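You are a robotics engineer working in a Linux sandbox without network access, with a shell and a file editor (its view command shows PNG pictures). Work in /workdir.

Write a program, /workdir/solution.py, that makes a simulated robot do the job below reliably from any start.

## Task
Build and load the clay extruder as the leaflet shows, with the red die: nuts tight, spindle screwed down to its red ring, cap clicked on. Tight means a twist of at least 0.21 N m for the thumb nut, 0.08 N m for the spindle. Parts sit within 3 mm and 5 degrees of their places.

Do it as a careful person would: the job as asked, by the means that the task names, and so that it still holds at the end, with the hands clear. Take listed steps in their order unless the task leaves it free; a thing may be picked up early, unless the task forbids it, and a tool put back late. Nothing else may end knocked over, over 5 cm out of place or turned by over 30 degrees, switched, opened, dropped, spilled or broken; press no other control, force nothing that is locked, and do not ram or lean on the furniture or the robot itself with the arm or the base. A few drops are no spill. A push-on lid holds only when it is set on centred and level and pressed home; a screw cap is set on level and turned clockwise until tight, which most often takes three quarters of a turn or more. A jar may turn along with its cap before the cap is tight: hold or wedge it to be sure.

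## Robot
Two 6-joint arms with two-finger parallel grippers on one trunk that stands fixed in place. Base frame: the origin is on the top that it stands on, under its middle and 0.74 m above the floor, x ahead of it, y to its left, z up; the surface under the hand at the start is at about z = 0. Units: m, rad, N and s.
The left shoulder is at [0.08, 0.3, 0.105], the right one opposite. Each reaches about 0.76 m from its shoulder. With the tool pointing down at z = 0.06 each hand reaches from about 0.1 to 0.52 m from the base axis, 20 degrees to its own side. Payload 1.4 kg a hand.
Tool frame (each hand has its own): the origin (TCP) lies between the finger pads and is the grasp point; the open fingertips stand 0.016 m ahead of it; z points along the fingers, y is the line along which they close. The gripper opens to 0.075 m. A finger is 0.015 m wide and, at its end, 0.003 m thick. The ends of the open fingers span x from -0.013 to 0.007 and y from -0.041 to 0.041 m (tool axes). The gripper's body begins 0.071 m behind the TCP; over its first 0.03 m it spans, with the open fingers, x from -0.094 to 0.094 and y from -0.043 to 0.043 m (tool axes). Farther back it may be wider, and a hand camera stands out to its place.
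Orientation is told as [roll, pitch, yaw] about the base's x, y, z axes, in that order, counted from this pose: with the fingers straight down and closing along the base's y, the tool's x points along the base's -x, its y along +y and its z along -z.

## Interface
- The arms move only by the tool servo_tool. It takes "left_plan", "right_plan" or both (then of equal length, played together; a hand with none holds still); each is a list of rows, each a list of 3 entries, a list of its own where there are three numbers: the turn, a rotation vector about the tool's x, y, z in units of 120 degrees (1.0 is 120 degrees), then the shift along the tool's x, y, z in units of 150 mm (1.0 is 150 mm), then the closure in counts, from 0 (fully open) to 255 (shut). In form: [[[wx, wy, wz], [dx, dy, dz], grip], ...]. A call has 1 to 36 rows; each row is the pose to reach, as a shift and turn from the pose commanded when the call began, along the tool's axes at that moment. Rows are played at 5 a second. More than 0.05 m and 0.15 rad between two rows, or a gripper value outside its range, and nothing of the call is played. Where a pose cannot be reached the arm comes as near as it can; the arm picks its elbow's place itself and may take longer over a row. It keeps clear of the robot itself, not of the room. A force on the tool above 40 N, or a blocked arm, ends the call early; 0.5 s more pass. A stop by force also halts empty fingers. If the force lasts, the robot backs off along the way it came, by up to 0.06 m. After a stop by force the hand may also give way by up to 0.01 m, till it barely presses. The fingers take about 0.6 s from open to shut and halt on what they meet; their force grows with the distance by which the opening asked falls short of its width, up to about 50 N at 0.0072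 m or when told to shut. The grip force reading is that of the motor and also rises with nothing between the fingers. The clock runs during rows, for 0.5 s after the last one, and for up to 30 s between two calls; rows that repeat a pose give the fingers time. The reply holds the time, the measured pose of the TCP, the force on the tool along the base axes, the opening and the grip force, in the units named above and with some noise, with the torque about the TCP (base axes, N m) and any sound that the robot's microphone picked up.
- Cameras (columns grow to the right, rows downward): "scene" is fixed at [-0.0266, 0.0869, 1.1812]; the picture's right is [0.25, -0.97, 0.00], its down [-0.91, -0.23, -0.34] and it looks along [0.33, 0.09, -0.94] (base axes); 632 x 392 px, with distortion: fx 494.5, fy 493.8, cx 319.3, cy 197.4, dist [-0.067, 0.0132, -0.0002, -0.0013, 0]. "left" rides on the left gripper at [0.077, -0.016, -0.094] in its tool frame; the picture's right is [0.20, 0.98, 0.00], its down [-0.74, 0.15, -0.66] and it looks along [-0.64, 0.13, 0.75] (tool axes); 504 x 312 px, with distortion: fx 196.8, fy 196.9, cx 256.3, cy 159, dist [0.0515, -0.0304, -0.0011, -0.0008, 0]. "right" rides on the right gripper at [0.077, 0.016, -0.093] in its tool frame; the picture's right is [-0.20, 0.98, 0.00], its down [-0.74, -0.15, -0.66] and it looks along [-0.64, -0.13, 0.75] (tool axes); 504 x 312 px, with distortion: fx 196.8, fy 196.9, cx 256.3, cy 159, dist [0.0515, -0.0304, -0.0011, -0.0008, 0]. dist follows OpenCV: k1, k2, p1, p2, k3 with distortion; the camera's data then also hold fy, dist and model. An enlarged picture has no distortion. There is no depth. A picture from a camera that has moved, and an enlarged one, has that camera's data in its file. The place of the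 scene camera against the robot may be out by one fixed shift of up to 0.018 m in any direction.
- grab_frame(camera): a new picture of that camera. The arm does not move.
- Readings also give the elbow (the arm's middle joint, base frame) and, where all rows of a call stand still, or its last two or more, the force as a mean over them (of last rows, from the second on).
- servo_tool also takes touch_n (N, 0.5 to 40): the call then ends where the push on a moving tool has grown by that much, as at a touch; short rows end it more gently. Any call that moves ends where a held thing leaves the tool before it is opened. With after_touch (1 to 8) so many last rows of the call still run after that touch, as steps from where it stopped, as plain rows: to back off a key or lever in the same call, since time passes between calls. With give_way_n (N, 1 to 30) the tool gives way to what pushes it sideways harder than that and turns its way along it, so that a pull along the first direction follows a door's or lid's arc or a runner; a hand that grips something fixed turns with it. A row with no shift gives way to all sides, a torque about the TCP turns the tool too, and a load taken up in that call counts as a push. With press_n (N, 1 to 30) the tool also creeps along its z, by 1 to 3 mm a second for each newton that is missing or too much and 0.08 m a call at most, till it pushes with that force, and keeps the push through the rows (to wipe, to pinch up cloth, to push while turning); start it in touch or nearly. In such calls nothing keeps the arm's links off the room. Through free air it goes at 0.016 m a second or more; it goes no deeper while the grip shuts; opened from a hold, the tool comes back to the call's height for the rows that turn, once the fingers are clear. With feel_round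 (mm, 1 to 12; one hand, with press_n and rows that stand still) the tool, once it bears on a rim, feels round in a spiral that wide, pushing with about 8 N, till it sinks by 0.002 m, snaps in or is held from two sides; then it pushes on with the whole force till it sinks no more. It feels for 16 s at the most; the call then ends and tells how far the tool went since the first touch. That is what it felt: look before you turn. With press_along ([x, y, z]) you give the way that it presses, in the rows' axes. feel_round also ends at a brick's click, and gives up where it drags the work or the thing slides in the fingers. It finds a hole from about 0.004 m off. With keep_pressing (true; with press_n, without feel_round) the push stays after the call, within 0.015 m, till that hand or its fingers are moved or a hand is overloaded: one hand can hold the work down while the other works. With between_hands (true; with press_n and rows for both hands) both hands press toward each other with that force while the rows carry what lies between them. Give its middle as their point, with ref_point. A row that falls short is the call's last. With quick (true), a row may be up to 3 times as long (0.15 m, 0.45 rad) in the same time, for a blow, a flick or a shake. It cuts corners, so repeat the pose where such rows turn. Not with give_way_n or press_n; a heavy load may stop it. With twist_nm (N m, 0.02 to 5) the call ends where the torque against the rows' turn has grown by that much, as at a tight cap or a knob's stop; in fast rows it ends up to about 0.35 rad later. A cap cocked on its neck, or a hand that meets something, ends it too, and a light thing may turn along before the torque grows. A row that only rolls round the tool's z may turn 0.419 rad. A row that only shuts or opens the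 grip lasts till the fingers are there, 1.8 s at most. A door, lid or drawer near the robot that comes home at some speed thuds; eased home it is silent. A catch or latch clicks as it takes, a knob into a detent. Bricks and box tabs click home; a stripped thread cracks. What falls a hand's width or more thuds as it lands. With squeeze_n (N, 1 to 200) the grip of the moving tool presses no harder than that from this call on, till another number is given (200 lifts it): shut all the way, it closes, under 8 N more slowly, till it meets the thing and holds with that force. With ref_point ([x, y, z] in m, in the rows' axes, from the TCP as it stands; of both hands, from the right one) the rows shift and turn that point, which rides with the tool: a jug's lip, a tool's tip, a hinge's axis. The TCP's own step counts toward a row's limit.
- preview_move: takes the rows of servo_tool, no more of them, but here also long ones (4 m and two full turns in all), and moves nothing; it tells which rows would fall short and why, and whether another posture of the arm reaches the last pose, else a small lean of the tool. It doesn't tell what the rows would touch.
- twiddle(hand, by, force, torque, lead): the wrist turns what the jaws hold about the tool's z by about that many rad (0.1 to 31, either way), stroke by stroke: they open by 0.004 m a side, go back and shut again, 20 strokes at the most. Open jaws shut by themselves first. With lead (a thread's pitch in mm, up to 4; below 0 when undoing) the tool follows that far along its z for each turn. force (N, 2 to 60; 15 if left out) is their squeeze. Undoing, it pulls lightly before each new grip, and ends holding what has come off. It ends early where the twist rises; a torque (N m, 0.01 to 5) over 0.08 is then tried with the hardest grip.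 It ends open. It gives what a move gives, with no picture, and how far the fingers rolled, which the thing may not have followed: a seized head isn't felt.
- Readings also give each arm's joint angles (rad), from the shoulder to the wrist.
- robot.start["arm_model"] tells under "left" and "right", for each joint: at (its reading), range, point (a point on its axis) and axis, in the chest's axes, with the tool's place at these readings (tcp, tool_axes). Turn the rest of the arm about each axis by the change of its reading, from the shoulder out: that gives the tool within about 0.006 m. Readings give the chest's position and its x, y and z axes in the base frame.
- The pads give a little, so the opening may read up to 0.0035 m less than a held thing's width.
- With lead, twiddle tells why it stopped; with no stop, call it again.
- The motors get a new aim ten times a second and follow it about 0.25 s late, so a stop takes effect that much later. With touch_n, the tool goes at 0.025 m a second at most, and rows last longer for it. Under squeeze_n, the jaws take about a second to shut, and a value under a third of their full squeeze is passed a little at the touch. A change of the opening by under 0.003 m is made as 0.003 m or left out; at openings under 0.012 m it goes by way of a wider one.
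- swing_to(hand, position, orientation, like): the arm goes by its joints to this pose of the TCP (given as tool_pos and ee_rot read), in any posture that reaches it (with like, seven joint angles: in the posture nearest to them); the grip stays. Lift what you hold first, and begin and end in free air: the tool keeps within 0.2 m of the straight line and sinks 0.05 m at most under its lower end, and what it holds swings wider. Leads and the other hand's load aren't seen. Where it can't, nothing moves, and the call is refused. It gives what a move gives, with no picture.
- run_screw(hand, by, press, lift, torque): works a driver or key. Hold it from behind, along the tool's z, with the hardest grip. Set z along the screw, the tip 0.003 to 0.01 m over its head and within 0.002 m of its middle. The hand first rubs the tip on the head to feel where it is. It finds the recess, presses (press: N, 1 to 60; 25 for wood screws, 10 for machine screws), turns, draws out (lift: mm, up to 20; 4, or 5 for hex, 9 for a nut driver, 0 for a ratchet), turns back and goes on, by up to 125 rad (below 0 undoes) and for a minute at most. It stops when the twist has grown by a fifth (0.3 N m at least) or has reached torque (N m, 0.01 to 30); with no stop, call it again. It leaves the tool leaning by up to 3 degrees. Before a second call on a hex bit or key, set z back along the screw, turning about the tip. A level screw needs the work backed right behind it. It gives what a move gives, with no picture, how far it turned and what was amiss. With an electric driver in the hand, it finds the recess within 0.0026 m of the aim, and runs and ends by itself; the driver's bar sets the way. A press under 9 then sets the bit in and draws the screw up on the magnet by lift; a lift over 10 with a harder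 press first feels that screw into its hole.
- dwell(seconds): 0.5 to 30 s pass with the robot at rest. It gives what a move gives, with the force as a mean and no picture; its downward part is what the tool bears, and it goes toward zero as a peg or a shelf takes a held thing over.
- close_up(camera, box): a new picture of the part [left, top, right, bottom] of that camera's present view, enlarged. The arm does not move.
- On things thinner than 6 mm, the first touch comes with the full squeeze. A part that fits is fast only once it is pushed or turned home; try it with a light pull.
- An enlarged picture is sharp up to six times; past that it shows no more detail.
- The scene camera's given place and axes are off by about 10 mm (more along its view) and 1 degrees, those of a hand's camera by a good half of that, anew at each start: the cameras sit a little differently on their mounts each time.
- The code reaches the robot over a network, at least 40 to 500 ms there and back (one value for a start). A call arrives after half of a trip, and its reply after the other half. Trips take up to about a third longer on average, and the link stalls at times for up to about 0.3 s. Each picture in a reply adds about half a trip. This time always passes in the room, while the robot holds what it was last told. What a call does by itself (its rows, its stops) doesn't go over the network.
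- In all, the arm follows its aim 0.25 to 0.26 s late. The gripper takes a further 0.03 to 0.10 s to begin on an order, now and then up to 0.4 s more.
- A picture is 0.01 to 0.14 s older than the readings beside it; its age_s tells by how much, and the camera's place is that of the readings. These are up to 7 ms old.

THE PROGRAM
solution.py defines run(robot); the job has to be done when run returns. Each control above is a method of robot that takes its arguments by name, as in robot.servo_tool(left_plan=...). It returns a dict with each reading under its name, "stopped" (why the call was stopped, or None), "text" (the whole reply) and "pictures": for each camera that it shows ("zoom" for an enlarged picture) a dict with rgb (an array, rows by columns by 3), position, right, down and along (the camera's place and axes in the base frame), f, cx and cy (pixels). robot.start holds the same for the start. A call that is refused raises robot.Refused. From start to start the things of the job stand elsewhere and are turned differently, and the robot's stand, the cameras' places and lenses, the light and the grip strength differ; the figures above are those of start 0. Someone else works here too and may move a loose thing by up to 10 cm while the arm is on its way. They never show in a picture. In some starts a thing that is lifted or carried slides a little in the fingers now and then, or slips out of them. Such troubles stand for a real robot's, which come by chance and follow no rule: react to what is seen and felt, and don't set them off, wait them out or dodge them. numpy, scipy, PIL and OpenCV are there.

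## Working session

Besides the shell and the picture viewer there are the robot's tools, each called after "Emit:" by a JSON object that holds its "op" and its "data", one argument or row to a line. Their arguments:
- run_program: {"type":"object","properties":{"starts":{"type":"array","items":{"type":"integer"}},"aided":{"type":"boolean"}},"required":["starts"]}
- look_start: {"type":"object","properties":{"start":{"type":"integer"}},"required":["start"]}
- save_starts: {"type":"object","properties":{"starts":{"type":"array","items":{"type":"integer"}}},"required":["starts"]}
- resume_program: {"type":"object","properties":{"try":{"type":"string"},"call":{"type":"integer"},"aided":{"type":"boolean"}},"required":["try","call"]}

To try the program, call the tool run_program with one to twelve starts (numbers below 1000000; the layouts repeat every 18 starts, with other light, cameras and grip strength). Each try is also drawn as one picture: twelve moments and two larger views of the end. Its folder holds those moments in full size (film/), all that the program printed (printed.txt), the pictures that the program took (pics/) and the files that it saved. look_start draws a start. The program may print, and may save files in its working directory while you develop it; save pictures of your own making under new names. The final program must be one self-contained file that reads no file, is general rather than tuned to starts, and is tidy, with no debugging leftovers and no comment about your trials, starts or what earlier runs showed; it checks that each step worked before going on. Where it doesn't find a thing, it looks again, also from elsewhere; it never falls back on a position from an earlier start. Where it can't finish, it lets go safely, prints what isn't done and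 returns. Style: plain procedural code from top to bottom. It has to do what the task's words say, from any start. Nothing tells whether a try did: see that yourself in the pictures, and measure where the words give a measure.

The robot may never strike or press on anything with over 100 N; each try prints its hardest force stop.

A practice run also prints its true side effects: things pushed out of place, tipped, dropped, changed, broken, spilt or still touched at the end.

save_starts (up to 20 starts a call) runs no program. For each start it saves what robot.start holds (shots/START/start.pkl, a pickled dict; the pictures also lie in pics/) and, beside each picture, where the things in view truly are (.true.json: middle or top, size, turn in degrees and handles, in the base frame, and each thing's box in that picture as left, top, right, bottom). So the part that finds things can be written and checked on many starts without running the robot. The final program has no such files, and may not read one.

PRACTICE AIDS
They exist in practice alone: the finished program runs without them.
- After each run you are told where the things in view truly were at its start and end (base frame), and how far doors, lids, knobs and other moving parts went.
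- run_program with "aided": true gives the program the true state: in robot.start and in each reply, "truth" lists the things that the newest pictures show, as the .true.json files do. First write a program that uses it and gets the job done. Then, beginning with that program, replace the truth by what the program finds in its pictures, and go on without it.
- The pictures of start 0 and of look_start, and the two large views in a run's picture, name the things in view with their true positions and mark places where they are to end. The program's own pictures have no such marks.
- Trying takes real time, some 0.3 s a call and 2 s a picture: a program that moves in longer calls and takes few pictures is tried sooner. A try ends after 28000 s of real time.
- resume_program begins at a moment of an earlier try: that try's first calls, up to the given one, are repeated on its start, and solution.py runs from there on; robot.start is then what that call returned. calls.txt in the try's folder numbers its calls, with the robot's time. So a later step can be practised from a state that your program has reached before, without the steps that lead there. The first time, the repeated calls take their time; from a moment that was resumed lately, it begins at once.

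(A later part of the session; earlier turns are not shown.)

```bash
cd /workdir && cat src/4_arm.py src/5_motion.py src/6_find.py
```

```text
# ---------------------------------------------------------------- the arm's kinematics and errors

LOW = np.array([-2.5, -1.536, .58, -1.536, -1.536, -2.059])
HIGH = np.array([2.5, 2.059, 3.054, 1.536, 1.536, 2.059])
UPPER_ARM, FOREARM, WRIST, HAND = .264, (.245, 0, .06), .074, (-.044, 0, -.1663)
DOWNWARD = np.diag([-1., 1, -1, 1])
LEFT_CAMERA = dict(position=(.077, -.016, -.093), right=(.2032, .9791, .0009), down=(-.7384, .1539, -.6566),
                   along=(-.643, .1328, .7542))
# What the readings do not show, as (typical value, spread); the calibration estimates it.
ERRORS = dict(offset=([0] * 6, [.002] + [.04] * 5), mount=([0] * 6, [.008, .008, .012] + [.008] * 3),
              base=([0, 0, -.003, 0, -.015, 0], [1e-5, 1e-5, .004, .005, .006, 1e-5]),
              sag=([.001, .002, .007, .014], [.001, .001, .003, .006]), slack=([.003] * 4, [.002] * 4),
              play=([0] * 6, [.002, 1e-5, 1e-5, 1e-5, .001, .001]), stand=([0] * 3, [.05, .05, .1]))


def links(joints):
    """Frames of the upper arm, the forearm, the wrist and the tool, from the arm's foot."""
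    q = np.moveaxis(np.asarray(joints), -1, 0)
    upper = spin(2, q[0]) @ shift(.02) @ spin(1, q[1])
    fore = upper @ shift(z=UPPER_ARM) @ spin(1, q[2] - np.pi / 2)
    wrist = fore @ shift(*FOREARM) @ spin(1, q[3] - np.pi / 2)
    return upper, fore, wrist, wrist @ shift(z=-WRIST) @ spin(0, q[4]) @ spin(2, q[5]) @ shift(*HAND) @ DOWNWARD


def base_of(arm):
    return arm['foot'] @ frame(*np.split(arm['errors']['base'], 2))


def tool_at(arm, joints):
    return base_of(arm) @ links(joints)[3]


def solve_links(tool):
    """Joint angles for one tool pose from the arm's foot, or an array of them; NaN where the arm is too short."""
    hand = tool @ DOWNWARD @ inverse(shift(*HAND))
    x, y, z = np.moveaxis(hand[..., :3, 3], -1, 0)
    yaw = np.arctan2(y, x)
    local = spin(2, -yaw) @ hand
    pitch = np.arctan2(local[..., 0, 2], local[..., 2, 2])
    out, up = np.hypot(x, y) - .02 + WRIST * np.sin(pitch), z + WRIST * np.cos(pitch)
    fore = norm(FOREARM)
    cosine = (out ** 2 + up ** 2 - UPPER_ARM ** 2 - fore ** 2) / (2 * UPPER_ARM * fore)
    bend = np.arccos(np.where(abs(cosine) < 1, cosine, np.nan))
    shoulder = np.arctan2(out, up) - np.arctan2(fore * np.sin(bend), UPPER_ARM + fore * cosine)
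    elbow = bend + np.arctan2(FOREARM[2], FOREARM[0])
    return np.stack([yaw, shoulder, elbow, wrapped(pitch + np.pi - shoulder - elbow),
                     -np.arcsin(np.clip(local[..., 1, 2], -1, 1)), np.arctan2(local[..., 1, 0], local[..., 1, 1])], -1)


def joints_for(arm, tool):
    return solve_links(inverse(base_of(arm)) @ tool)


def jacobian(joints):
    """Shift and turn of the TCP, in base axes, for each radian of each joint."""
    tools = links(joints + np.eye(7, 6, -1) * 1e-6)[3]
    return np.c_[tools[1:, :3, 3] - tools[0, :3, 3], rotvec(tools[1:] @ inverse(tools[0]))].T / 1e-6


def burden(joints):
    """The torques of the arm's own weight on its joints."""
    upper, fore, wrist, tool = links(joints)
    outward = spin(2, np.asarray(joints)[..., 0])[..., :3, 0]
    mass = (tool @ [-.04, 0, -.11, 1])[..., :3]
    shoulder, elbow, pitch, hand = [(point * outward).sum(-1) for point in (upper[..., :3, 3], fore[..., :3, 3], wrist[..., :3, 3], mass)]
    sideways = (np.cross(mass - (wrist @ [0, 0, -WRIST, 1])[..., :3], [0, 0, -1]) * wrist[..., :3, 0]).sum(-1)
    return 9.8 * np.stack([0 * hand, 1.2 * elbow + .9 * (pitch + hand) - 3 * shoulder, .9 * (pitch + hand - 2 * elbow),
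                           .9 * (hand - pitch), .7 * sideways, 0 * hand], -1)


def bending(arm, joints):
    """How far the true joints lie from the motors: fixed offsets, and sag and slack under the arm's weight."""
    torque = burden(joints)
    return arm['errors']['offset'] + torque * np.pad(arm['errors']['sag'], 1) + np.tanh(torque / .05) * np.pad(arm['errors']['slack'], 1)


def true_joints(arm, motor_angles, way):
    return motor_angles + bending(arm, motor_angles) + arm['errors']['play'] * way


def motors_for(arm, joints):
    return joints - bending(arm, joints - arm['errors']['offset'])


def limits(arm):
    """The least and the greatest joint angles; the shoulder stays short of the mast, behind which the hand would be trapped."""
    low, high = LOW + arm['errors']['offset'], HIGH + arm['errors']['offset']
    low[0], high[0] = (-1.7, high[0]) if arm['hand'] == 'left' else (low[0], 1.7)
    return low, high


def leeway(arm, joints):
    """Distance to the nearest joint limit, negative where the joints cannot be reached."""
    low, high = limits(arm)
    return np.nan_to_num(np.minimum(joints - low, high - joints).min(-1), nan=-1.)


def mount_of(arm):
    mount = axes_of(LEFT_CAMERA)
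    if arm['hand'] == 'right':
        mount = np.diag([1, -1, 1, 1]) @ mount @ np.diag([-1, 1, 1, 1])
    return mount @ frame(*np.split(arm['errors']['mount'], 2))


def reading(arm, name):
    return np.array(arm['reply'][arm['hand'] + '_' + name])


def motors(arm):
    """The motors' angles; they follow from the tool's reading more finely than they are read themselves."""
    q, side = reading(arm, 'joint angles'), np.sign(arm['foot'][1, 3])
    coarse = np.array([-side * q[0], q[1], q[3], q[4], side * (q[5] - np.pi / 2), side * q[6]])
    tool = frame(reading(arm, 'tool_pos'), Rotation.from_euler('xyz', reading(arm, 'ee_rot')).as_rotvec()) @ DOWNWARD
    fine = solve_links(inverse(arm['foot']) @ tool)
    return fine if abs(fine - coarse).max() < .006 else coarse


def joints_now(arm):
    return true_joints(arm, motors(arm), arm['way'])


def tool_now(arm):
    return tool_at(arm, joints_now(arm))
# ---------------------------------------------------------------- moving the soft joints

STICTION = np.array([8, 7, 10, 15, 17, 17]) / 1000  # how far a joint trails its aim, and more for each N m of burden
RUBBING = np.array([0, 2, 1.6, 5, 25, 0]) / 1000
DROOP = np.array([0, .1, .5, 1, 10, 0]) / 1000
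STIFFNESS = np.array([80, 80, 70, 11, 9, 8])
WEIGHTS = dict(die=.3, barrel=1.85, slug=.7, piston=.8, crosshead=1.6, nut=.5, spindle=1., handle=.3, cap=.05)


def new_arm(robot, hand):
    arm = dict(robot=robot, hand=hand, foot=shift(.06, .3 if hand == 'left' else -.3, .105), reply=robot.start, grip=0,
               way=np.zeros(6), errors={name: np.array(value, float) for name, (value, _) in ERRORS.items()},
               lenses=robot.start['pictures'], scene=axes_of(robot.start['pictures']['scene']), things=[], doubted=[],
               fallen=set(), bare=np.zeros((0, 3)), held=None, thread=None, stiction=STICTION, heard='', barred=[],
               dice=np.random.default_rng(0))
    anchor(arm)
    return arm


def call(arm, control, **arguments):
    """Uses one of the robot's controls, keeps its readings and sounds, and notes which way each motor last turned."""
    before = motors(arm)
    try:
        arm['reply'] = getattr(arm['robot'], control)(**arguments)
    except arm['robot'].Refused as refusal:
        raise Setback(f'a move was refused ({refusal})')
    arm['heard'] += str(arm['reply'].get('heard', ''))
    arm['way'] = np.clip(arm['way'] + (motors(arm) - before) / .002, -1, 1)
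    return arm['reply']


def anchor(arm):
    """Makes the commanded pose known by commanding the place where the arm stands; if refused, after the next move."""
    arm['aim'] = np.clip(motors(arm), LOW + .01, HIGH - .01)
    tool = arm['foot'] @ links(arm['aim'])[3]
    angles = Rotation.from_matrix((tool @ DOWNWARD)[:3, :3]).as_euler('xyz')
    try:
        call(arm, 'swing_to', hand=arm['hand'], position=tool[:3, 3].tolist(), orientation=angles.tolist())
        arm['anchored'] = True
    except Setback:
        arm['anchored'] = False


def divide(start, goal, step=.04, turn=.12):
    """Evenly spaced joint rows from start to goal with no more than this shift and turn of the tool in each."""
    ends = links(np.linspace(start, goal, 21))[3]
    moves = inverse(ends[:-1]) @ ends[1:]
    count = 20 * max(norm(moves[:, :3, 3], axis=1).max() / step, norm(rotvec(moves), axis=1).max() / turn)
    return list(np.linspace(start, goal, int(count) + 2)[1:])


def play(arm, aims, **options):
    """Plays rows of motor angles. Returns why the arm stopped early, or None."""
    aims = list(np.clip(aims, LOW + .002, HIGH - .002))
    aims = [row for a, b in zip([arm['aim']] + aims, aims) for row in divide(a, b, .049, .148)]
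    for first in range(0, len(aims), 36):
        batch = aims[first:first + 36]
        moves = inverse(links(arm['aim'])[3]) @ links(batch)[3]
        rows = [[(rotvec(move) / np.radians(120)).tolist(), (move[:3, 3] / .15).tolist(), arm['grip']] for move in moves]
        reply = call(arm, 'servo_tool', **{arm['hand'] + '_plan': rows}, **options)
        arm['aim'] = batch[-1]
        stopped = reply['stopped'] or ('out of reach' if 'out of reach' in reply['text'] else None)
        if stopped == 'out of reach':
            failed = min(norm(np.array(batch) - motors(arm), axis=1).argmin() + 2, len(batch) - 1)
            arm['barred'].append(true_joints(arm, batch[failed], 0))
        if stopped:
            anchor(arm)
            return stopped
    if not arm['anchored']:
        anchor(arm)
    return None


def strain(arm, joints, push, twist):
    """How far the motors must aim beyond the joints to bear the held part, push it down and twist it clockwise."""
    if not arm['held']:
        return np.zeros(6)
    force = np.array([0, 0, WEIGHTS[upright(arm['held']['kind'])] - push])
    lever = links(joints)[3][:3, :3] @ middle_of(arm['held'])
    return jacobian(joints).T @ np.r_[force, np.cross(lever, force) - [0, 0, twist]] / STIFFNESS


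def follow(arm, path, push=0., twist=0., **options):
    """Moves the motors along a path, leading each joint by its friction so that it arrives, and learns that friction."""
    path = np.array([motors(arm)] + list(path))
    steps, whole, torques = np.diff(path, axis=0), path[-1] - path[0], burden(path[1:])
    ways = np.where(abs(steps) > .002, np.sign(steps), np.sign(whole) * (abs(whole) > .0015))
    plain = np.array([row + strain(arm, row, push, twist) for row in path[1:]]) - DROOP * torques
    aims = list(plain + ways * (arm['stiction'] + RUBBING * abs(torques)))
    stopped = play(arm, aims + [aims[-1]] * 2 + [plain[-1]], **options)
    if not (stopped or push or twist):
        short = np.clip((path[-1] - motors(arm)) * ways[-1], -.01, .01) * (whole * ways[-1] > .04)
        arm['stiction'] = np.clip(arm['stiction'] + .15 * short, STICTION / 3, STICTION * 2)
    return stopped


def between(start, goal, step=.01):
    """Tool poses along the straight line from start to goal."""
    turn = rotvec(inverse(start) @ goal)
    count = int(max(norm(goal[:3, 3] - start[:3, 3]) / step, norm(turn) / .1)) + 1
    return np.array([shift(*(goal - start)[:3, 3] * share) @ start @ frame(turn=turn * share) for share in np.linspace(0, 1, count + 1)[1:]])


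def aims_for(arm, tools):
    joints = joints_for(arm, np.array(tools))
    if leeway(arm, joints).min() < -.02:
        raise Setback('a pose is out of reach')
    return motors_for(arm, joints)


def glide(arm, goal, step=.01, **options):
    """Moves the tool in a straight line."""
    return follow(arm, aims_for(arm, between(tool_now(arm), goal, step)), **options)


def settle(arm, goal, tolerance=.0007, tries=7):
    """Repeats a move until the fingertips stand at the goal, to twice the tolerance in height."""
    for _ in range(tries):
        tool = tool_now(arm)
        if norm((tool - goal)[:3] @ [0, 0, .016, 1] * [1, 1, .5]) < tolerance and norm(rotvec(inverse(goal) @ tool)) < .012:
            break
        follow(arm, aims_for(arm, [goal]))


def set_gap(arm, gap, **options):
    """Opens or shuts the fingers. Returns the gap that they reach."""
    arm['grip'] = int(np.clip(round(255 * (1 - gap / .075)), 0, 255))
    play(arm, [arm['aim']] * 3, **options)
    return reading(arm, 'finger_gap')
# ---------------------------------------------------------------- finding things on the table

COUNTS = {'stand': 1, 'leaflet': 1, 'die': 1, 'green die': 1, 'yellow die': 1, 'cap': 1, 'nut': 2, 'crosshead': 1, 'handle': 1,
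          'block': 1, 'bag': 1, 'barrel': 1, 'piston': 1, 'slug': 2, 'spindle': 1}
BULKY = ('leaflet', 'bag')
SEEN = .22  # the least quality of a measurement that counts
CELL = .0025
GRID = np.stack(np.meshgrid(np.arange(-.06, .8, CELL), np.arange(-1, 1, CELL), indexing='ij'), -1)


def cells_of(places):
    """The grid's indices at these places."""
    return tuple(np.moveaxis(np.clip(((places - GRID[0, 0]) / CELL).astype(int), 0, np.array(GRID.shape[:2]) - 1), -1, 0))


def camera_pose(arm, camera):
    return arm['scene'] if camera == 'scene' else tool_now(arm) @ mount_of(arm)


def look(arm, camera, points=None, margin=0.):
    """An enlarged view of these points and a margin in metres round them, or the whole view. None if out of sight."""
    lens, pose = arm['lenses'][camera], camera_pose(arm, camera)
    size = np.array(np.shape(lens['rgb'])[1::-1])
    middle, half = size / 2, size / 2
    if points is not None:
        local = apply(inverse(pose), points)
        if local[:, 2].min() < .01:
            return None
        flat = np.clip(local[:, :2] / local[:, 2:], -1.4, 1.4)
        radial = np.polyval([*lens.get('dist', [0, 0])[1::-1], 1], (flat ** 2).sum(1, keepdims=True))
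        flat = flat * radial * lens['f'] + [lens['cx'], lens['cy']]
        middle = (flat.min(0) + flat.max(0)) / 2
        if (middle < 0).any() or (middle > size).any():
            return None
        half = size / 2 * np.clip(((np.ptp(flat, axis=0) + 2 * margin * lens['f'] / local[:, 2].mean()) / size).max(), 1 / 6, 1)
        middle = np.clip(middle, half, size - half)
    box = np.r_[middle - half, middle + half].round().astype(int).tolist()
    return make_view(arm['robot'].close_up(camera=camera, box=box)['pictures']['zoom'], pose)


def likelihood(tints, colour):
    """How much these tints, counted from the table's, speak for a colour, 0 to 1."""
    table = np.exp(-.5 * ((tints / [.05, .06, .12]) ** 2).sum(-1))
    if colour == 'table':
        return table / (table + .1)
    expected = TINTS[colour] - TINTS['table']
    chroma, lightness = .04 + .17 * norm(expected[:2]), .15 if colour in ('steel', 'mirror', 'brass') else .075
    own = np.exp(-.5 * (((tints - expected) / [chroma, chroma, lightness]) ** 2).sum(-1))
    return own / (own + table + .1)


def plan_view(view, height):
    """The view's tints laid on the grid at this height, counted from the table's; far off where nothing is seen."""
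    flat = pixels(view, np.dstack([GRID, np.full(GRID.shape[:2], height)]))
    seen = ((flat > 0) & (flat < view['size'] - 1)).all(-1)
    tints = sample(view['tint'], np.clip(flat, -1, 9999))
    table = seen & (abs(GRID - [.35, 0]) < [.25, .6]).all(-1)
    return np.where(seen[..., None], tints - np.median(tints[table], 0) if table.any() else 9, 9)


def footprint(kind, pose):
    """The colours that a thing shows from above, cell by cell, and the height at which it shows most."""
    reach = int(norm(apply(pose, corners(SHAPES[kind]))[:, :2], axis=1).max() / CELL) + 6
    cells = np.stack(np.meshgrid(*[np.arange(-reach, reach + 1)] * 2, indexing='ij'), -1)
    above = dict(pose=shift(z=10) @ spin(0, np.pi), f=10 / CELL, centre=np.zeros(2))
    depth, colour = first_hit(above, cells.reshape(-1, 2) * [1, -1], [(SHAPES[kind], pose)])
    return colour.reshape(cells.shape[:2]), 10 - np.median(depth[np.isfinite(depth)])


def candidates(view, kind, count, allowed, ground):
    """The likeliest poses of a kind of thing in the allowed cells: by its colours from above, with table or ground round it."""
    lying = LYING.get(kind, np.eye(4))
    colours, height = footprint(kind, lying)
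    tints = plan_view(view, height)
    body = (colours != 'table').astype(np.uint8)
    masks = {name: colours == name for name in set(colours.ravel()) if (colours == name).sum() > 8}
    masks['table'] = cv2.dilate(body, np.ones((11, 11))) - cv2.dilate(body, np.ones((5, 5)))
    chances = {name: np.float32(likelihood(tints, name)) for name in masks}
    chances['table'] = np.maximum(chances['table'], ground * (1 - np.max(list(chances.values()), 0)))
    yaws, scores = np.arange(0, SYMMETRY.get(kind, .1), np.radians(10)), []
    for yaw in yaws:
        turn = cv2.getRotationMatrix2D((len(body) // 2,) * 2, np.degrees(yaw), 1)
        sums = {name: cv2.filter2D(chances[name], -1, cv2.warpAffine(np.float32(mask), turn, body.shape),
                                   borderType=cv2.BORDER_CONSTANT) for name, mask in masks.items()}
        scores.append(sums.pop('table') / masks['table'].sum() * sum(sums.values()) / body.sum())
    best, found = np.max(scores, 0) * allowed, []
    while len(found) < count and best.max() > .12:
        cell = np.unravel_index(best.argmax(), best.shape)
        found.append(shift(*GRID[cell]) @ spin(2, yaws[np.argmax([score[cell] for score in scores])]) @ lying)
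        best[norm(GRID - GRID[cell], axis=-1) < .025] = 0
    return found


def agreement(view, solids, pose, others=()):
    """How well a body's colours at this pose match the view, 0 to 1; NaN if it is mostly hidden."""
    flat = pixels(view, apply(pose, corners(solids)))
    room = .3 * np.ptp(flat, axis=0).max()
    low, high = np.maximum(flat.min(0) - room, 0), np.minimum(flat.max(0) + room, view['size'] - 1)
    spots = np.stack(np.meshgrid(*np.linspace(low, high, 40).T), -1).reshape(-1, 2)
    (depth, colour), (hiding, _) = first_hit(view, spots, [(solids, pose)]), first_hit(view, spots, others)
    own, table = (colour != 'table') & (depth < hiding), np.isinf(depth) & np.isinf(hiding)
    inside = ((flat > 0) & (flat < view['size'])).all(1).mean()
    if (depth < hiding).sum() * inside < .45 * np.isfinite(depth).sum() or min(own.sum(), table.sum()) < 10:
        return np.nan
    tints = sample(view['tint'], spots[None])[0]
    strange = norm((tints - TINTS['table']) * [1, 1, .3], axis=1)
    tints = tints - np.median(tints[table & (strange <= np.median(strange[table]))], 0)
    return sum(likelihood(tints[own & (colour == name)], name).sum() for name in set(colour[own])) / own.sum()


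def bodies(things, but=None):
    return [(SHAPES[thing['kind']], thing['pose']) for thing in things if thing is not but]


def in_view(arm, camera, but=None):
    """The bodies that may hide a thing from this camera or stand behind it."""
    known = bodies([thing for thing in arm['things'] if thing['kind'] not in BULKY], but)
    if camera == 'scene':
        return known
    return known + [(hand_shape(reading(arm, 'finger_gap')), tool_now(arm))]


def slot_along_y(view, pose):
    """The die's pose, turned so that its y axis runs along the slot: the darkest line across the boss."""
    poses = pose @ spin(2, np.radians(np.arange(-90, 90, 1.)))
    line = [(x, y, .016) for x in (-.0015, 0, .0015) for y in np.linspace(-.012, .012, 25)]
    lightness = sample(view['smooth'], np.array([pixels(view, apply(turned, line)) for turned in poses])).mean((1, 2))
    return poses[gaussian_filter1d(lightness, 4, mode='wrap').argmin()]


def on_table(view, kind, pose, low=0., high=0.):
    """The pose made level and moved along the line of sight until the thing rests on a top between these heights."""
    lying, eye = LYING.get(kind, np.eye(4)), view['pose'][:3, 3]
    foot = pose @ inverse(lying)
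    place = eye + (foot[:3, 3] - eye) * (eye[2] - np.clip(foot[2, 3], low, high)) / (eye[2] - foot[2, 3])
    return shift(*place) @ spin(2, heading(foot)) @ lying


def measure(arm, camera, kind, guess, doubt, listed=None, give=0.):
    """Fits a thing within doubt of the guess. Returns its pose and the quality: 0 to 1, or NaN if it is hidden.

    It is taken to rest on the table, whose height may be out by the give, unless it has fallen against another thing
    and fits clearly better raised or tilted.
    """
    shape, others, thing = SHAPES[kind], in_view(arm, camera, listed), dict(kind=kind, pose=guess)
    view = look(arm, camera, apply(guess, corners(shape)), doubt + .008)
    if view is None:
        return guess, np.nan

    def fitted(start, height, tilt):
        spread = [doubt + .002, doubt + .002, height, tilt, tilt, .15 if kind in SYMMETRY else 1e-3]
        found = fit(view, shape, start, spread, others, search=doubt)
        found = fit(view, shape, found['pose'], spread, others, search=.003)
        if listed or kind == 'bag':
            found = fit(dict(view, lenient=.6), shape, found['pose'], spread, others)
        return found['pose'], found['score'] * agreement(view, shape, found['pose'], others) * min(1, found['count'] / 25)

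    fits = []
    for turn in (0, -.1, .1) if kind in SYMMETRY else (0,):
        start = nudged(on_table(view, kind, guess, -give, give), np.r_[0, 0, 0, 0, 0, turn], middle_of(thing))
        pose, quality = fitted(start, .015 if camera == 'scene' else .002, .01)
        fits.append((on_table(view, kind, pose, -give, give), quality))
        if not quality < .5:
            break
    if upright(kind) in arm['fallen'] and (covered([thing]) & covered([other for other in arm['things'] if other is not listed])).any():
        for start in [guess] + [on_table(view, kind, guess, top, top) for top in (.006, .016, .033, .05)]:
            pose, quality = fitted(start, .008, .2)
            if apply(pose, corners(shape))[:, 2].min() > -.004 and quality > SEEN + .15:
                fits.append((pose, quality - .15))
    pose, quality = max(fits, key=lambda found: np.nan_to_num(found[1], nan=SEEN))
    return slot_along_y(view, pose) if kind == 'die' else pose, quality


def covered(things):
    """The cells of the grid that these things cover."""
    taken = np.zeros(GRID.shape[:2], np.uint8)
    for solids, pose in bodies(things):
        cells = (apply(pose, corners(solids))[:, :2] - GRID[0, 0]) / CELL
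        cv2.fillConvexPoly(taken, cv2.convexHull(np.int32(cells[:, ::-1])), 1)
    return taken > 0


def within_reach(arm, kind):
    """The cells of the grid at which a thing of this kind is near enough to the shoulder on the stand's side to matter."""
    sides = [np.sign(thing['pose'][1, 3]) for thing in arm['things'] if thing['kind'] == 'stand'] or [-1, 1]
    return np.min([norm(GRID - [.06, .3 * side], axis=-1) for side in sides], 0) < (.76 if kind in BULKY else .66)


def find_leaflet(view, allowed):
    """The leaflet leans back from its foot: an edge as long as its width, before the wall, with white behind it and none before."""
    white = np.float32(likelihood(plan_view(view, 0), 'white') > .4)
    cells, yaws, scores = np.mgrid[-120:121, -120:121] * CELL, np.radians(np.arange(-30, 31, 2)), []
    for yaw in yaws:
        behind, along = np.tensordot(spin(2, -yaw)[:2, :2], cells, 1)
        edge = np.sign(behind) * (abs(behind) < .02) * np.where(abs(along) < .212, 1, -(abs(along) < .29).astype(int))
        face = (abs(behind - .11) < .03) & (abs(along) < .12)
        template = np.float32(edge * CELL ** 2 / (.02 * .424) + .5 * face / face.sum())
        scores.append(cv2.filter2D(white, -1, template) * allowed * (abs(GRID[..., 0] - .5) < .2))
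    turn, *cell = np.unravel_index(np.argmax(scores), np.shape(scores))
    pose = shift(*GRID[tuple(cell)]) @ spin(2, yaws[turn]) @ spin(1, np.radians(35))
    return [dict(kind='leaflet', pose=pose)] if np.max(scores) > .9 else []


def bare_table(view):
    """Points of the table that this view shows with nothing near them."""
    bare = cv2.blur(np.float32(likelihood(plan_view(view, 0), 'table') > .5), (28, 28))[::8, ::8] > .93
    return np.c_[GRID[::8, ::8][bare], np.zeros(bare.sum())]


def missing(arm):
    kinds = [upright(thing['kind']) for thing in arm['things']]
    return {kind: count - kinds.count(kind) for kind, count in COUNTS.items() if kinds.count(kind) < count}


def list_found(arm, thing):
    """Lists a thing in place of a doubted one. If it lies where that was missed, it is only hard to see there."""
    kind = upright(thing['kind'])
    arm['things'].append(thing)
    away = [norm((other['pose'] - thing['pose'])[:2, 3]) if upright(other['kind']) == kind else np.inf for other in arm['doubted']]
    thing['faint'] = min(away, default=np.inf) < .012
    arm['doubted'] = [other for other, distance in zip(arm['doubted'], away)
                      if np.isinf(distance) or (kind in missing(arm) and distance > .03)]


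def pick_out(arm, camera, view, kind, count):
    """Lists up to so many things of a kind that this view shows. One that has fallen may lie on its side, or on another thing."""
    cover, found = covered(arm['things']), []
    ways = [(kind, ~cover, False)]
    if kind in arm['fallen']:
        ways += [(tipped, ~cover, False) for tipped in TIPPED if upright(tipped) == kind] + [(kind, cover, cover)]
    for way, cells, ground in ways:
        fits = []
        for guess in candidates(view, way, count + 3, cells & within_reach(arm, kind), ground):
            fits.append(measure(arm, camera, way, guess, .03 if kind in ('stand', 'bag') else .01))
            if sum(quality > .45 for _, quality in fits) >= count:
                break
        found += [(quality, dict(kind=way, pose=pose)) for pose, quality in fits if quality > SEEN]
    for _, thing in sorted(found, key=lambda item: -item[0]):
        if kind in missing(arm) and all(distance_to(solids, pose, middle_of(thing)) > .003 for solids, pose in bodies(arm['things'])):
            list_found(arm, thing)


def scan(arm, camera):
    """Adds to the list of things those that are missing from it and that this camera shows now."""
    view = look(arm, camera)
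    if camera == 'scene':
        arm['bare'] = np.vstack([arm['bare'], bare_table(view)])
    for kind, count in missing(arm).items():
        if kind != 'leaflet':
            pick_out(arm, camera, view, kind, count)
        elif camera == 'scene':
            arm['things'] += find_leaflet(view, within_reach(arm, kind))
```

```bash
cd /workdir && cat src/7_route.py src/8_calibrate.py src/9_grasp.py
```

```text
# ---------------------------------------------------------------- keeping clear of things

MAST = [rod('black', 58, 0, 50), rod('black', 36, 0, 900)]
FOOT = [rod('black', 48, -105, 45), rod('black', 68, -105, 18), slab('black', 43, 113, -105, -44)]
GUARD = [rod('black', 33, 0, 78)]  # round the seated barrel, which a brush would cock
CARRY = .05  # the height at which parts are carried over the table
HAND_BALLS = np.array([(x, y, -91, 20) for x in (-74, -54, -34, -14) for y in (-23, 0, 23)]
                      + [(-44, 0, -125, 35), (-44, 0, -150, 35), (20, 0, -112, 11), (42, 0, -112, 11), (62, 0, -108, 11)]) / 1000


def finger_balls(gap):
    balls = []
    for z in (14.5, 8, 0, -11, -24, -37, -50, -60, -69):
        low, high, thick = [np.interp(-z, *np.array(FINGER).T[[0, i]] * [[-1], [1]]) for i in (1, 2, 3)]
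        for x in np.linspace(low + thick / 2, high - thick / 2, 4):
            balls += [(x, side * (500 * gap + thick / 2), z, thick / 2) for side in (-1, 1)]
    return np.array(balls) / 1000


def filling(solids, pose):
    """Balls (x, y, z, radius) that roughly fill a body."""
    balls = []
    for part in solids:
        radius = np.clip(part['half'].min(), .005, .012)
        axes = [np.linspace(-1, 1, int(2 * half / radius / 1.5) + 1) * max(half - radius, 0) for half in part['half']]
        centres = np.stack(np.meshgrid(*axes), -1).reshape(-1, 3)
        if part['radius']:
            centres[:, :2] /= np.maximum(norm(centres[:, :2], axis=1) / max(part['radius'] - radius, 1e-4), 1)[:, None]
        if part['half'][2] > .001:
            balls += [(*centre, radius) for centre in apply(pose, centres + part['middle'])]
    return np.array(balls)


def tool_balls(arm, gap, held=None):
    """The hand, with the thing that it holds, as balls in the tool's frame."""
    balls = [finger_balls(gap), HAND_BALLS, [(.083, -.017 * np.sign(arm['foot'][1, 3]), -.102, .02)]]
    return np.vstack(balls + ([filling(SHAPES[held['kind']], held['pose'])] if held else []))


def in_the_way(arm, but=None):
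    """The bodies to keep clear of; a thing that was not seen again counts until it is found."""
    return bodies(arm['things'] + arm['doubted'], but) + [(GUARD, barrel['pose']) for barrel in seated(arm, 'barrel')]


def distance_to(solids, pose, points):
    """Distance of points from a body, negative inside."""
    local, nearest = apply(inverse(pose), points), np.inf
    for part in solids:
        if part['half'][2] > .001:
            x, y, z = np.moveaxis(abs(local - part['middle']) - part['half'] + np.array([1, 1, 0]) * part['radius'], -1, 0)
            flat = np.hypot(np.maximum(x, 0), np.maximum(y, 0)) + np.minimum(np.maximum(x, y), 0) - part['radius']
            nearest = np.minimum(nearest, np.hypot(np.maximum(flat, 0), np.maximum(z, 0)) + np.minimum(np.maximum(flat, z), 0))
    return nearest


def clearance(arm, joints, balls, obstacles, floor=0.):
    """For rows of joint angles, the room between the arm and the obstacles, the table at that floor, and the robot itself."""
    joints = np.atleast_2d(joints)
    reached = leeway(arm, joints) > .02
    room = np.full(len(joints), -1.)
    if not reached.any():
        return room
    upper, fore, wrist, tool = [base_of(arm) @ link for link in links(joints[reached])]

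    def placed(link, local):
        return np.array(local)[:, :3] @ link[:, :3, :3].transpose(0, 2, 1) + link[:, None, :3, 3]

    hand = np.concatenate([placed(tool, balls), placed(wrist, [(0, 0, 0), (0, 0, -WRIST), (.05, 0, -WRIST)])], 1)
    points = np.concatenate([hand, placed(fore, [(x, 0, .06) for x in (.04, .09, .14, .19)])], 1)
    radii = np.r_[balls[:, 3], [.045] * 3, [.035] * 4]
    height = points[..., 2] - radii
    nearest = radii + np.minimum(height - floor, 5 * height + .012)
    for solids, pose in obstacles:
        near = norm(points - pose[:3, 3], axis=-1) < norm(corners(solids), axis=1).max() + .12
        nearest[near] = np.minimum(nearest[near], distance_to(solids, pose, points[near]))
    itself = np.minimum(distance_to(MAST, np.eye(4), points), distance_to(FOOT, arm['foot'], points))
    folded = norm(hand[:, :, None] - placed(upper, [(0, 0, z) for z in (.06, .12, .18)])[:, None], axis=-1).min(-1) - .038
    itself = np.min([(itself - radii).min(1), (folded - radii[:-4]).min(1), norm(fore[:, :2, 3], axis=1) - .12], 0)
    room[reached] = np.minimum((nearest - radii).min(1), 2.5 * itself)  # the robot's own place is known better
    for barred in arm['barred']:
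        room[reached] = np.minimum(room[reached], .2 * (norm(joints[reached] - barred, axis=1) - .15))
    return room


def hazard(arm, joints):
    """How badly a held part would land from here: from high up, tilted, or on other things."""
    if not arm['held']:
        return np.zeros(joints.shape[:-1])
    kind, parts = arm['held']['kind'], tool_at(arm, joints) @ arm['held']['pose']
    tilt = np.arccos(np.clip(parts[..., 2, 2], -1, 1)) * (kind not in LYING)
    open_table = cv2.distanceTransform(np.uint8(~covered(arm['things'])), cv2.DIST_L2, 3) * CELL
    above_things = np.clip(2 - open_table[cells_of(parts[..., :2, 3])] / .025, 0, 1)
    return np.maximum(parts[..., 2, 3] - CARRY, 0) / .025 + tilt / .1 + 3 * above_things


def waypoints(arm, start, goal, spread):
    """Random joint angles round the way from start to goal; most of them keep a held part level and low."""
    dice, count = arm['dice'], 300
    joints = start + dice.choice(np.linspace(0, 1, 5), (count, 1)) * (goal - start) + dice.normal(0, spread, (count, 6))
    if not arm['held']:
        return joints
    parts = tool_at(arm, joints) @ arm['held']['pose']
    if arm['held']['kind'] not in LYING:
        parts[:, :3, :3] = spin(2, np.arctan2(parts[:, 1, 0], parts[:, 0, 0]))[:, :3, :3]
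    parts[:, 2, 3] = CARRY + dice.choice([0, 0, 0, .02, .05, .1, .15], count)
    return np.where(dice.random((count, 1)) < spread / 3, joints, joints_for(arm, parts @ inverse(arm['held']['pose'])))


def route(arm, goal, balls, obstacles, margin):
    """Joint waypoints to the goal that keep the margin, except near ends that lie closer. None if there is no way."""
    low, high = limits(arm)
    ends = np.clip([joints_now(arm), goal], low + .025, high - .025)
    room, tools = clearance(arm, ends, balls, obstacles) - .003, tool_at(arm, ends)

    def clear(rows, floor=0.):
        away = norm(tool_at(arm, rows)[:, None, :3, 3] - tools[:, :3, 3], axis=-1)
        allowed = np.maximum(room + .2 * np.maximum(away - .035, 0), away - .07)
        return clearance(arm, rows, balls, obstacles, floor) > np.minimum(margin, allowed.min(1))

    exits = joints_for(arm, np.array([leaned(arm, shift(z=up) @ tool @ shift(z=-back)) for tool in tools
                                      for up, back in ((.025, 0), (.06, 0), (.1, 0), (0, .05), (0, .1))]))
    nodes, lengths, free = np.vstack([ends, exits[clear(exits)]]), np.zeros((2, 2)), set()
    for spread in (.15 if arm['held'] else 0, .25, .4, .6):
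        if spread:
            fresh = np.vstack([waypoints(arm, *ends, spread * share) for share in (1, 2)])
            nodes = np.vstack([nodes, arm['dice'].permutation(fresh[clear(fresh, .01 if arm['held'] else .06)])[:60]])
        steps, old = nodes[:, None] - nodes, lengths
        risk = hazard(arm, np.array([nodes + share * steps for share in (.15, .5, .85)])).mean(0)
        lengths = norm(steps * [2, 2, 2, 1, 1, .5], axis=-1) * (1 + risk) + .2
        lengths[:len(old), :len(old)][np.isinf(old)] = np.inf
        for _ in range(150):
            before = dijkstra(lengths, indices=1, return_predecessors=True)[1]
            path = [0]
            while path[-1] > -1 and path[-1] != 1:
                path.append(before[path[-1]])
            if path[-1] != 1:
                break
            for a, b in zip(path, path[1:]):
                if (a, b) not in free and not clear(np.array(divide(nodes[a], nodes[b], .012, .06))).all():
                    lengths[a, b] = lengths[b, a] = np.inf
                    break
                free.add((a, b))
            else:
                return list(nodes[path[1:]])
    return None


def travel(arm, goal, margin=.025):
    """Moves through free air to these joint angles, at half the speed with a part in the hand."""
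    if leeway(arm, goal) < 0:
        raise Setback('a pose is out of reach')
    balls, pace = tool_balls(arm, reading(arm, 'finger_gap'), arm['held']), (.02, .06) if arm['held'] else (.04, .12)
    for share in (1, .5, .3):
        path = route(arm, goal, balls, in_the_way(arm), margin * share)
        if path:
            aims = [motors(arm)] + list(motors_for(arm, np.array(path)))
            stopped = follow(arm, [row for a, b in zip(aims, aims[1:]) for row in divide(a, b, *pace)])
            if stopped:
                raise Setback(f'the arm was stopped on its way ({stopped})')
            return
    raise Setback('there is no clear way for the arm')


def leaned(arm, tool, point=(0, 0, 0)):
    """The tool's pose, leaned about one of its points no more than the wrist needs: ahead, or outward off to the side."""
    pivot = apply(tool, point)
    outward = np.arctan2(*(pivot - arm['foot'][:3, 3])[1::-1])
    hinge = shift(*pivot) @ spin(2, outward - np.clip(outward, -.55, .55))
    options = hinge @ spin(1, -np.arange(0, 1.2, .01)) @ inverse(hinge) @ tool
    return options[np.argmax(leeway(arm, joints_for(arm, options)) > .03)]


def plumb(arm, tool, start, end):
    """Moves the hand straight up or down, from one height above this pose to another."""
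    heights = np.linspace(start, end, int(abs(end - start) / .012) + 2)[1:]
    return follow(arm, aims_for(arm, [leaned(arm, shift(z=z) @ tool) for z in heights]))


def rise(arm, height):
    return plumb(arm, tool_now(arm), 0, height)


def parked(arm, swing=1.9):
    """The arm swung to its own side with the hand high; it is drawn in when it points at the table."""
    shoulder = 0 if swing > 1.5 else -.45
    return np.array([swing * np.sign(arm['foot'][1, 3]), shoulder, 1 - shoulder, 1.3, 0, 0])
# ---------------------------------------------------------------- calibrating the arm on the stand

TYPICAL, SPREAD = [np.concatenate([entry[i] for entry in ERRORS.values()]).astype(float) for i in (0, 1)]
STAND_MIDDLE = np.array([0, 0, .06])
STAND_MARKS = np.array([(x, y, z, 1) for y in (-POST, POST) for x, z in ((-.05, 0), (.05, 0), (0, .05), (0, .17))])


def with_errors(arm, vector):
    cuts = np.cumsum([len(value) for value, _ in ERRORS.values()])[:-1]
    return dict(arm, errors=dict(zip(ERRORS, np.split(vector, cuts))))


def stand_seen(arm, first, angles, ways):
    """Where the hand camera has the stand, first taken to be at that pose, for rows of motor angles."""
    x, y, yaw = arm['errors']['stand']
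    return inverse(tool_at(arm, true_joints(arm, angles, ways)) @ mount_of(arm)) @ first @ shift(x, y) @ spin(2, yaw)


def differences(poses, others):
    return np.concatenate([(poses - others)[..., :3, :] @ np.append(STAND_MIDDLE, 1), rotvec(poses @ inverse(others))], -1)


def next_viewpoint(arm, first, estimate, doubt, margin):
    """Of many clear poses that show the stand, the joint angles that tell most about the errors."""
    dice, count = arm['dice'], 4000
    towards = np.arctan2(*(stand_of(arm)[:2, 3] - arm['foot'][:2, 3])[::-1])
    cameras = (shift(*apply(stand_of(arm), [0, 0, .08])) @ spin(2, towards + dice.uniform(-1.4, 1.4, count))
               @ spin(1, np.pi / 2 + dice.uniform(.2, 1.2, count)) @ spin(2, -np.pi / 2 + dice.uniform(-1, 1, count)))
    cameras[:, :3, 3] -= cameras[:, :3, 2] * dice.uniform(.2, .38, (count, 1))
    cameras = cameras @ spin(0, dice.uniform(-.5, -.2, count)) @ spin(1, dice.uniform(-.4, .4, count))
    marks = inverse(cameras) @ stand_of(arm) @ STAND_MARKS.T
    above_fingers = (abs(marks[:, :2] / marks[:, 2:3] + [[0], [.42]]) < [[1.1], [.33]]).all(1)
    cameras = cameras[above_fingers.mean(1) > .6]
    options = joints_for(arm, cameras @ inverse(mount_of(arm)))
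    options = options[leeway(arm, options) > .12][:250]
    options = options[clearance(arm, options, tool_balls(arm, .075), in_the_way(arm), floor=.06) > margin]
    if not len(options):
        raise Setback('there is no clear view of the stand')
    angles = motors_for(arm, options)
    seen = np.array([stand_seen(with_errors(arm, estimate + change), first, angles, 0) for change in np.eye(len(estimate) + 1, len(estimate), -1) * 1e-5])
    slopes = differences(seen[1:], seen[0]).transpose(1, 2, 0) / 1e-5 / np.array([.001] * 3 + [.003] * 3)[:, None]
    gain = np.linalg.slogdet(np.eye(6) + slopes @ doubt @ slopes.transpose(0, 2, 1))[1]
    best = np.argmax(gain - .5 * norm(options - joints_now(arm), axis=1))
    return options[best], np.sqrt(np.diag(slopes[best] @ doubt @ slopes[best].T)[:3].max()) / 1000


def sight_stand(arm, doubt):
    """The stand as the hand camera shows it now, or None."""
    guess, shape = stand_of(arm), SHAPES['stand']
    view = look(arm, arm['hand'], apply(guess, corners(shape)), doubt + .01)
    if view is None:
        return None
    others, pivot = in_view(arm, arm['hand'], arm['stand']), apply(guess, STAND_MIDDLE)
    along = (pivot - view['pose'][:3, 3]) / norm(pivot - view['pose'][:3, 3])
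    fits = []
    for depth in np.array([0, -.4, .4, -.8, .8]) * doubt:
        found = fit(view, shape, shift(*along * depth) @ guess, [doubt] * 3 + [2 * doubt] * 3, others[-1:], doubt)
        found = fit(view, shape, found['pose'], [.02] * 3 + [.06] * 3, others[-1:], .003)
        fits.append(fit(view, shape, found['pose'], [.02] * 3 + [.06] * 3, others, pivot=apply(found['pose'], STAND_MIDDLE)))
        if fits[-1]['score'] > .75:
            break
    best = max(fits, key=lambda found: found['score'])
    if best['score'] < .62 or best['count'] < 80:
        return None
    whiten = np.linalg.cholesky(inverse(inverse(best['weight']) + np.diag(np.square([.0004] * 3 + [.0015] * 3)))).T
    return dict(angles=motors(arm), way=arm['way'], camera=view['pose'], pose=best['pose'], whiten=whiten)


def sight_fingers(arm):
    """The TCP in the hand camera's frame, by the outline of the fingertips, or None."""
    tool, shape = tool_now(arm), hand_shape(reading(arm, 'finger_gap'))[1:]
    view = look(arm, arm['hand'], apply(tool, [(0, -.06, 0), (0, .06, 0)]))
    found = fit(view, shape, tool, [.008] * 3 + [.003] * 3, search=.012, pivot=tool[:3, 3])
    found = fit(dict(view, lenient=.6), shape, found['pose'], [.004] * 3 + [.003] * 3, pivot=found['pose'][:3, 3])
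    return apply(inverse(view['pose']), found['pose'][:3, 3]) if found['score'] > .85 else None


def stand_of(arm):
    return arm['stand']['pose']


def calibrate(arm, wanted=14):
    """Estimates the arm's errors and the stand's pose from views of it and of the fingertips; the scene's things move along."""
    first, estimate, doubt, sights, tips = stand_of(arm), TYPICAL, np.diag(SPREAD ** 2), [], []

    def misfit(vector):
        batch = {key: np.array([sight[key] for sight in sights]) for key in sights[0]}
        model = with_errors(arm, vector)
        expected = batch['camera'] @ stand_seen(model, first, batch['angles'], batch['way'])
        miss = (batch['whiten'] @ differences(expected, batch['pose'])[..., None])[..., 0]
        reach = (inverse(mount_of(model))[:3, 3] - np.median(tips, 0)) / [.0003, .0004, .0006] if tips else []
        return np.r_[(miss / (1 + (miss ** 2).sum(1, keepdims=True) / 20) ** .25).ravel(), reach, (vector - TYPICAL) / SPREAD]

    for _ in range(2 * wanted):
        margin = .07 if len(sights) < 2 else .04
        joints, unsure = next_viewpoint(arm, first, estimate, doubt, margin)
        travel(arm, joints, margin)
        call(arm, 'dwell', seconds=.5)
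        sight, tip = sight_stand(arm, min(2 * unsure + .005, .07)), sight_fingers(arm)
        if tip is not None:
            tips.append(tip)
        if sight:
            sights.append(sight)
            solved = least_squares(misfit, estimate, x_scale=SPREAD, max_nfev=30)
            estimate, doubt = solved.x, inverse(solved.jac.T @ solved.jac)
            arm['errors'] = with_errors(arm, estimate)['errors']
            x, y, yaw = arm['errors']['stand']
            correction = first @ shift(x, y) @ spin(2, yaw) @ inverse(stand_of(arm))
            arm['scene'], arm['bare'] = correction @ arm['scene'], apply(correction, arm['bare'])
            for thing in arm['things']:
                thing['pose'] = correction @ thing['pose']
        if len(sights) == wanted:
            return
    if len(sights) < wanted / 2:
        raise Setback('the hand camera does not show the stand well')
# ---------------------------------------------------------------- choosing how to hold a part

# width between the fingers, height of the contact and of the fingertips (mm); squeeze (N); leans that suit the seat (degrees)
GRIPS = dict(die=(45, 12.8, 9.3, 45, (-14, -12, -10)), barrel=(57, 80, 75, 45, range(4, 33, 4)),
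             slug=(42, 24, 18, 4, range(0, 37, 4)), piston=(22, 27, 21, 30, range(0, 37, 4)),
             crosshead=(32, 7, 1.5, 45, range(-28, 29, 4)), nut=(30, 11, 4, 40, range(30, 43, 4)),
             spindle=(28, 65, 55, 45, range(44, 61, 4)),
             handle=(28, 12.5, 7.5, 40, range(32, 53, 4)), cap=(22, 10, 4, 40, range(28, 49, 4)))
GRIPS.update({'tipped barrel': (57, 48, 38, 45), 'tipped slug': (42, 17, 7, 4), 'tipped piston': (22, 27, 17, 30),
              'tipped nut': (30, 11, 3, 40), 'tipped cap': (22, 10, 3, 40)})
ALL_ROUND, BOTH_WAYS = np.radians(np.arange(-180, 180, 15)), np.array([0, np.pi])
# The directions in which the fingers may close on a part, on the table and at its seat, where they are not free.
TABLE_YAWS = dict(dict.fromkeys(TIPPED, BOTH_WAYS), die=BOTH_WAYS, crosshead=BOTH_WAYS, handle=BOTH_WAYS,
                  spindle=np.add.outer(BOTH_WAYS, np.radians([0, -8, 8, -16, 16])).ravel())
SEAT_YAWS = dict(die=BOTH_WAYS, barrel=BOTH_WAYS, crosshead=BOTH_WAYS, handle=np.radians([-46, 46]))
# How far above its seat a part is still free, and how far above it the straight way down begins.
FREE = dict(die=(.007, .11), barrel=(.009, .03), slug=(.016, .031), piston=(.022, .034), crosshead=(.009, .012),
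            nut=(.011, .022), spindle=(.008, .019), handle=(.032, .04), cap=(.012, .02))
ROOM = .012


def grip_pose(kind, yaw, lean):
    """The tool's pose on a part, in the part's frame, for one yaw or an array of them."""
    _, contact, tip = np.array(GRIPS[kind][:3]) / 1000
    overlap = contact - tip if kind in LYING else (contact - tip - .006 * abs(np.sin(lean))) / np.cos(lean)
    return shift(z=contact) @ spin(2, yaw) @ spin(1, -lean) @ DOWNWARD @ shift(z=overlap - .016)


def open_gap(kind):
    """The gap for going down over a part; at the die the fingertips are to land on the flange."""
    return GRIPS[kind][0] / 1000 + (.007 if kind == 'die' else .016)


def hover_back(kind):
    """How far back along its axis the tool stands to look at a part before it takes it."""
    return .026 + (height_of(kind) - GRIPS[kind][2] / 1000 if kind not in LYING else .026)


def ease(arm, paths, gap, obstacles):
    """For paths of tool poses, how much room they leave in the worst place, up to ROOM; joint limits count too."""
    joints = joints_for(arm, paths)
    score = np.minimum(leeway(arm, joints).min(1) * .1 - .003, ROOM)
    reached = score > 0
    if reached.any():
        room = clearance(arm, joints[reached].reshape(-1, 6), tool_balls(arm, gap), obstacles, floor=-.008)
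        score[reached] = np.minimum(score[reached], room.reshape(reached.sum(), -1).min(1))
    return score


def pick_ease(arm, kind, tools, obstacles):
    """The ease of taking a part with the tool at each of these poses."""
    paths = np.stack([tools @ shift(z=-hover_back(kind)), tools @ shift(z=-hover_back(kind) / 2), tools, shift(z=.028) @ tools], 1)
    return ease(arm, paths, open_gap(kind), obstacles) - .001 * abs(np.nan_to_num(joints_for(arm, tools)[:, 4:])).sum(1)


def best_pick(arm, thing, lean):
    """The easiest yaw at which to take a thing with this lean, after its ease."""
    kind = thing['kind']
    yaws = TABLE_YAWS.get(kind, ALL_ROUND)
    score = pick_ease(arm, kind, thing['pose'] @ grip_pose(kind, yaws, lean), in_the_way(arm, thing))
    score -= .01 * abs(wrapped(yaws, np.pi)) * (kind in LYING)
    return score.max(), yaws[score.argmax()]


def best_seat(arm, thing, seat, lean):
    """The easiest yaw at which to bring a thing to its seat with this lean, after its ease."""
    kind, obstacles = thing['kind'], in_the_way(arm, thing)
    yaws = SEAT_YAWS.get(kind, ALL_ROUND)
    tools = seat @ grip_pose(kind, yaws, lean)
    paths = np.stack([shift(z=FREE[kind][0]) @ tools, shift(z=.004) @ tools], 1)
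    score = ease(arm, paths, GRIPS[kind][0] / 1000 - .006, obstacles) - .002 * abs(np.nan_to_num(joints_for(arm, tools)[:, 4:])).sum(1)
    return score.max(), yaws[score.argmax()]


def choose_grip(arm, thing, seat):
    """The lean and yaw for taking a thing, and the yaw at its seat, that suit both places best. None if none does."""
    choices, leans = [], np.radians(GRIPS[thing['kind']][4])
    seats = [best_seat(arm, thing, seat, lean) for lean in leans]
    for lean, (giving, seat_yaw) in zip(leans, seats):
        taking, yaw = best_pick(arm, thing, lean)
        if taking > .002 and giving >= min(0, max(seats)[0]):
            choices.append((min(taking, giving) + .3 * max(taking, giving) - .004 * abs(lean), lean, yaw, seat_yaw))
    return max(choices)[1:] if choices else None


def either_end_up(kind):
    """The turns that leave a part as it is: a tipped barrel or slug may be stood on either end."""
    flip = shift(z=height_of(kind)) @ spin(1, np.pi)
    return [np.eye(4), flip] if kind in ('tipped barrel', 'tipped slug') else [np.eye(4)]


def free_spots(arm, kind, but=None):
    """Poses on bare table, clear of the other things, at which a part may be laid down."""
    reach = norm(arm['bare'][:, :2] - arm['foot'][:2, 3], axis=1)
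    spots, lying = arm['bare'][(reach > .15) & (reach < .46) & (arm['bare'][:, 0] > .04)], LYING.get(upright(kind), np.eye(4))
    bare = np.zeros(GRID.shape[:2], np.uint8)
    bare[cells_of(arm['bare'][:, :2])] = 1
    room = cv2.distanceTransform(cv2.dilate(bare, np.ones((11, 11))), cv2.DIST_L2, 3)[cells_of(spots[:, :2])] * CELL + .03
    room = np.min([room] + [distance_to(solids, pose, spots + [0, 0, .003]) for solids, pose in in_the_way(arm, but)], 0)
    room -= norm(apply(lying, corners(SHAPES[kind]))[:, :2], axis=1).max()
    spots = spots[room > min(.03, np.sort(room)[-10:].min() - 1e-6)]
    return np.array([shift(*spot) @ spin(2, yaw) @ lying @ flip for spot in arm['dice'].permutation(spots)[:40]
                     for yaw in ALL_ROUND[::2] for flip in either_end_up(kind)])


def odd_grips(kind):
    """Tool poses on a part that serve to move it on the table, and by how much each is less good than a plain one."""
    places = [(0, TABLE_YAWS.get(kind, ALL_ROUND) if kind != 'die' else ALL_ROUND)]
    if kind == 'crosshead':
        places += [(x, BOTH_WAYS) for x in (-.036, -.018, .018, .036)]
    elif kind == 'handle':
        places += [(0, BOTH_WAYS + skew) for skew in (-.5, -.25, .25, .5)]
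        places += [(x, BOTH_WAYS + skew) for x in (-.052, .052) for skew in (-.35, 0, .35)]
    leans = np.radians(np.arange(-48, 67, 6))
    if kind in LYING:
        leans = np.radians(np.outer([1, -1], np.arange(34, 59, 4) if kind in TIPPED else np.arange(46, 119, 6))).ravel()
    grips = [(flip @ shift(x) @ grip, .04 * abs(x) + .002 * abs(wrapped(yaw, np.pi)) * (kind in SYMMETRY)) for x, yaws in places
             for lean in leans for yaw, grip in zip(yaws, grip_pose(kind, yaws, lean)) for flip in either_end_up(kind)]
    if kind == 'spindle':  # by the faces of its collar, beside the shaft
        grips += [(shift(z=.065) @ spin(1, tilt) @ spin(2, lean) @ spin(1, np.pi / 2) @ spin(2, yaw) @ shift(z=-.0235), .005)
                  for tilt in (0, .14) for lean in np.radians(np.arange(-54, 55, 9)) for yaw in BOTH_WAYS + np.pi / 2]
    return np.array([grip for grip, _ in grips]), np.array([cost for _, cost in grips])


def choose_detour(arm, thing, seat=None):
    """The ease of moving a thing, the grip, and a spot to lay it down at from which it can go to its seat, if one is given."""
    kind, obstacles = thing['kind'], in_the_way(arm, thing)
    (grips, costs), spots = odd_grips(kind), free_spots(arm, kind, thing)
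    taking, retaking = pick_ease(arm, kind, thing['pose'] @ grips, obstacles), np.full(len(spots), ROOM)
    if seat is not None and kind not in TIPPED:
        seats = sorted(((best_seat(arm, thing, seat, lean)[0], lean) for lean in np.radians(GRIPS[kind][4])), reverse=True)
        retaking = np.max([np.minimum(giving + .004, pick_ease(arm, kind, spots @ grip_pose(kind, yaw, lean), obstacles))
                           for giving, lean in seats[:6:2] for yaw in BOTH_WAYS], 0)
    choices, order = [], np.argsort(costs - taking)
    for i in order[:20] if kind in TIPPED else order[:12:2]:
        laying = pick_ease(arm, kind, spots @ grips[i], obstacles)
        spot = np.minimum(laying, retaking).argmax()
        worse, better = sorted([taking[i], min(laying[spot], retaking[spot])])
        choices.append((worse + .3 * better - costs[i], min(taking[i], laying[spot]), i, spot))
    _, room, i, spot = max(choices)
    return room, grips[i], spots[spot]


def choose_move(arm, thing, seat):
    """What to move, with which grip and where to, for a thing that cannot go straight to its seat: itself or a neighbour."""
    room, grip, spot = choose_detour(arm, thing, seat)
    if room < .003:
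        neighbours = [(distance_to(SHAPES[other['kind']], other['pose'], middle_of(thing)), i, other)
                      for i, other in enumerate(loose(arm)) if other['kind'] in GRIPS and other is not thing]
        for _, _, other in sorted(neighbour for neighbour in neighbours if neighbour[0] < .08):
            aside = choose_detour(arm, other)
            if aside[0] > room + .002:
                return other, *aside[1:]
    if room < -.003:
        raise Setback(f'the {thing["kind"]} lies where the fingers cannot take it')
    return thing, grip, spot
```

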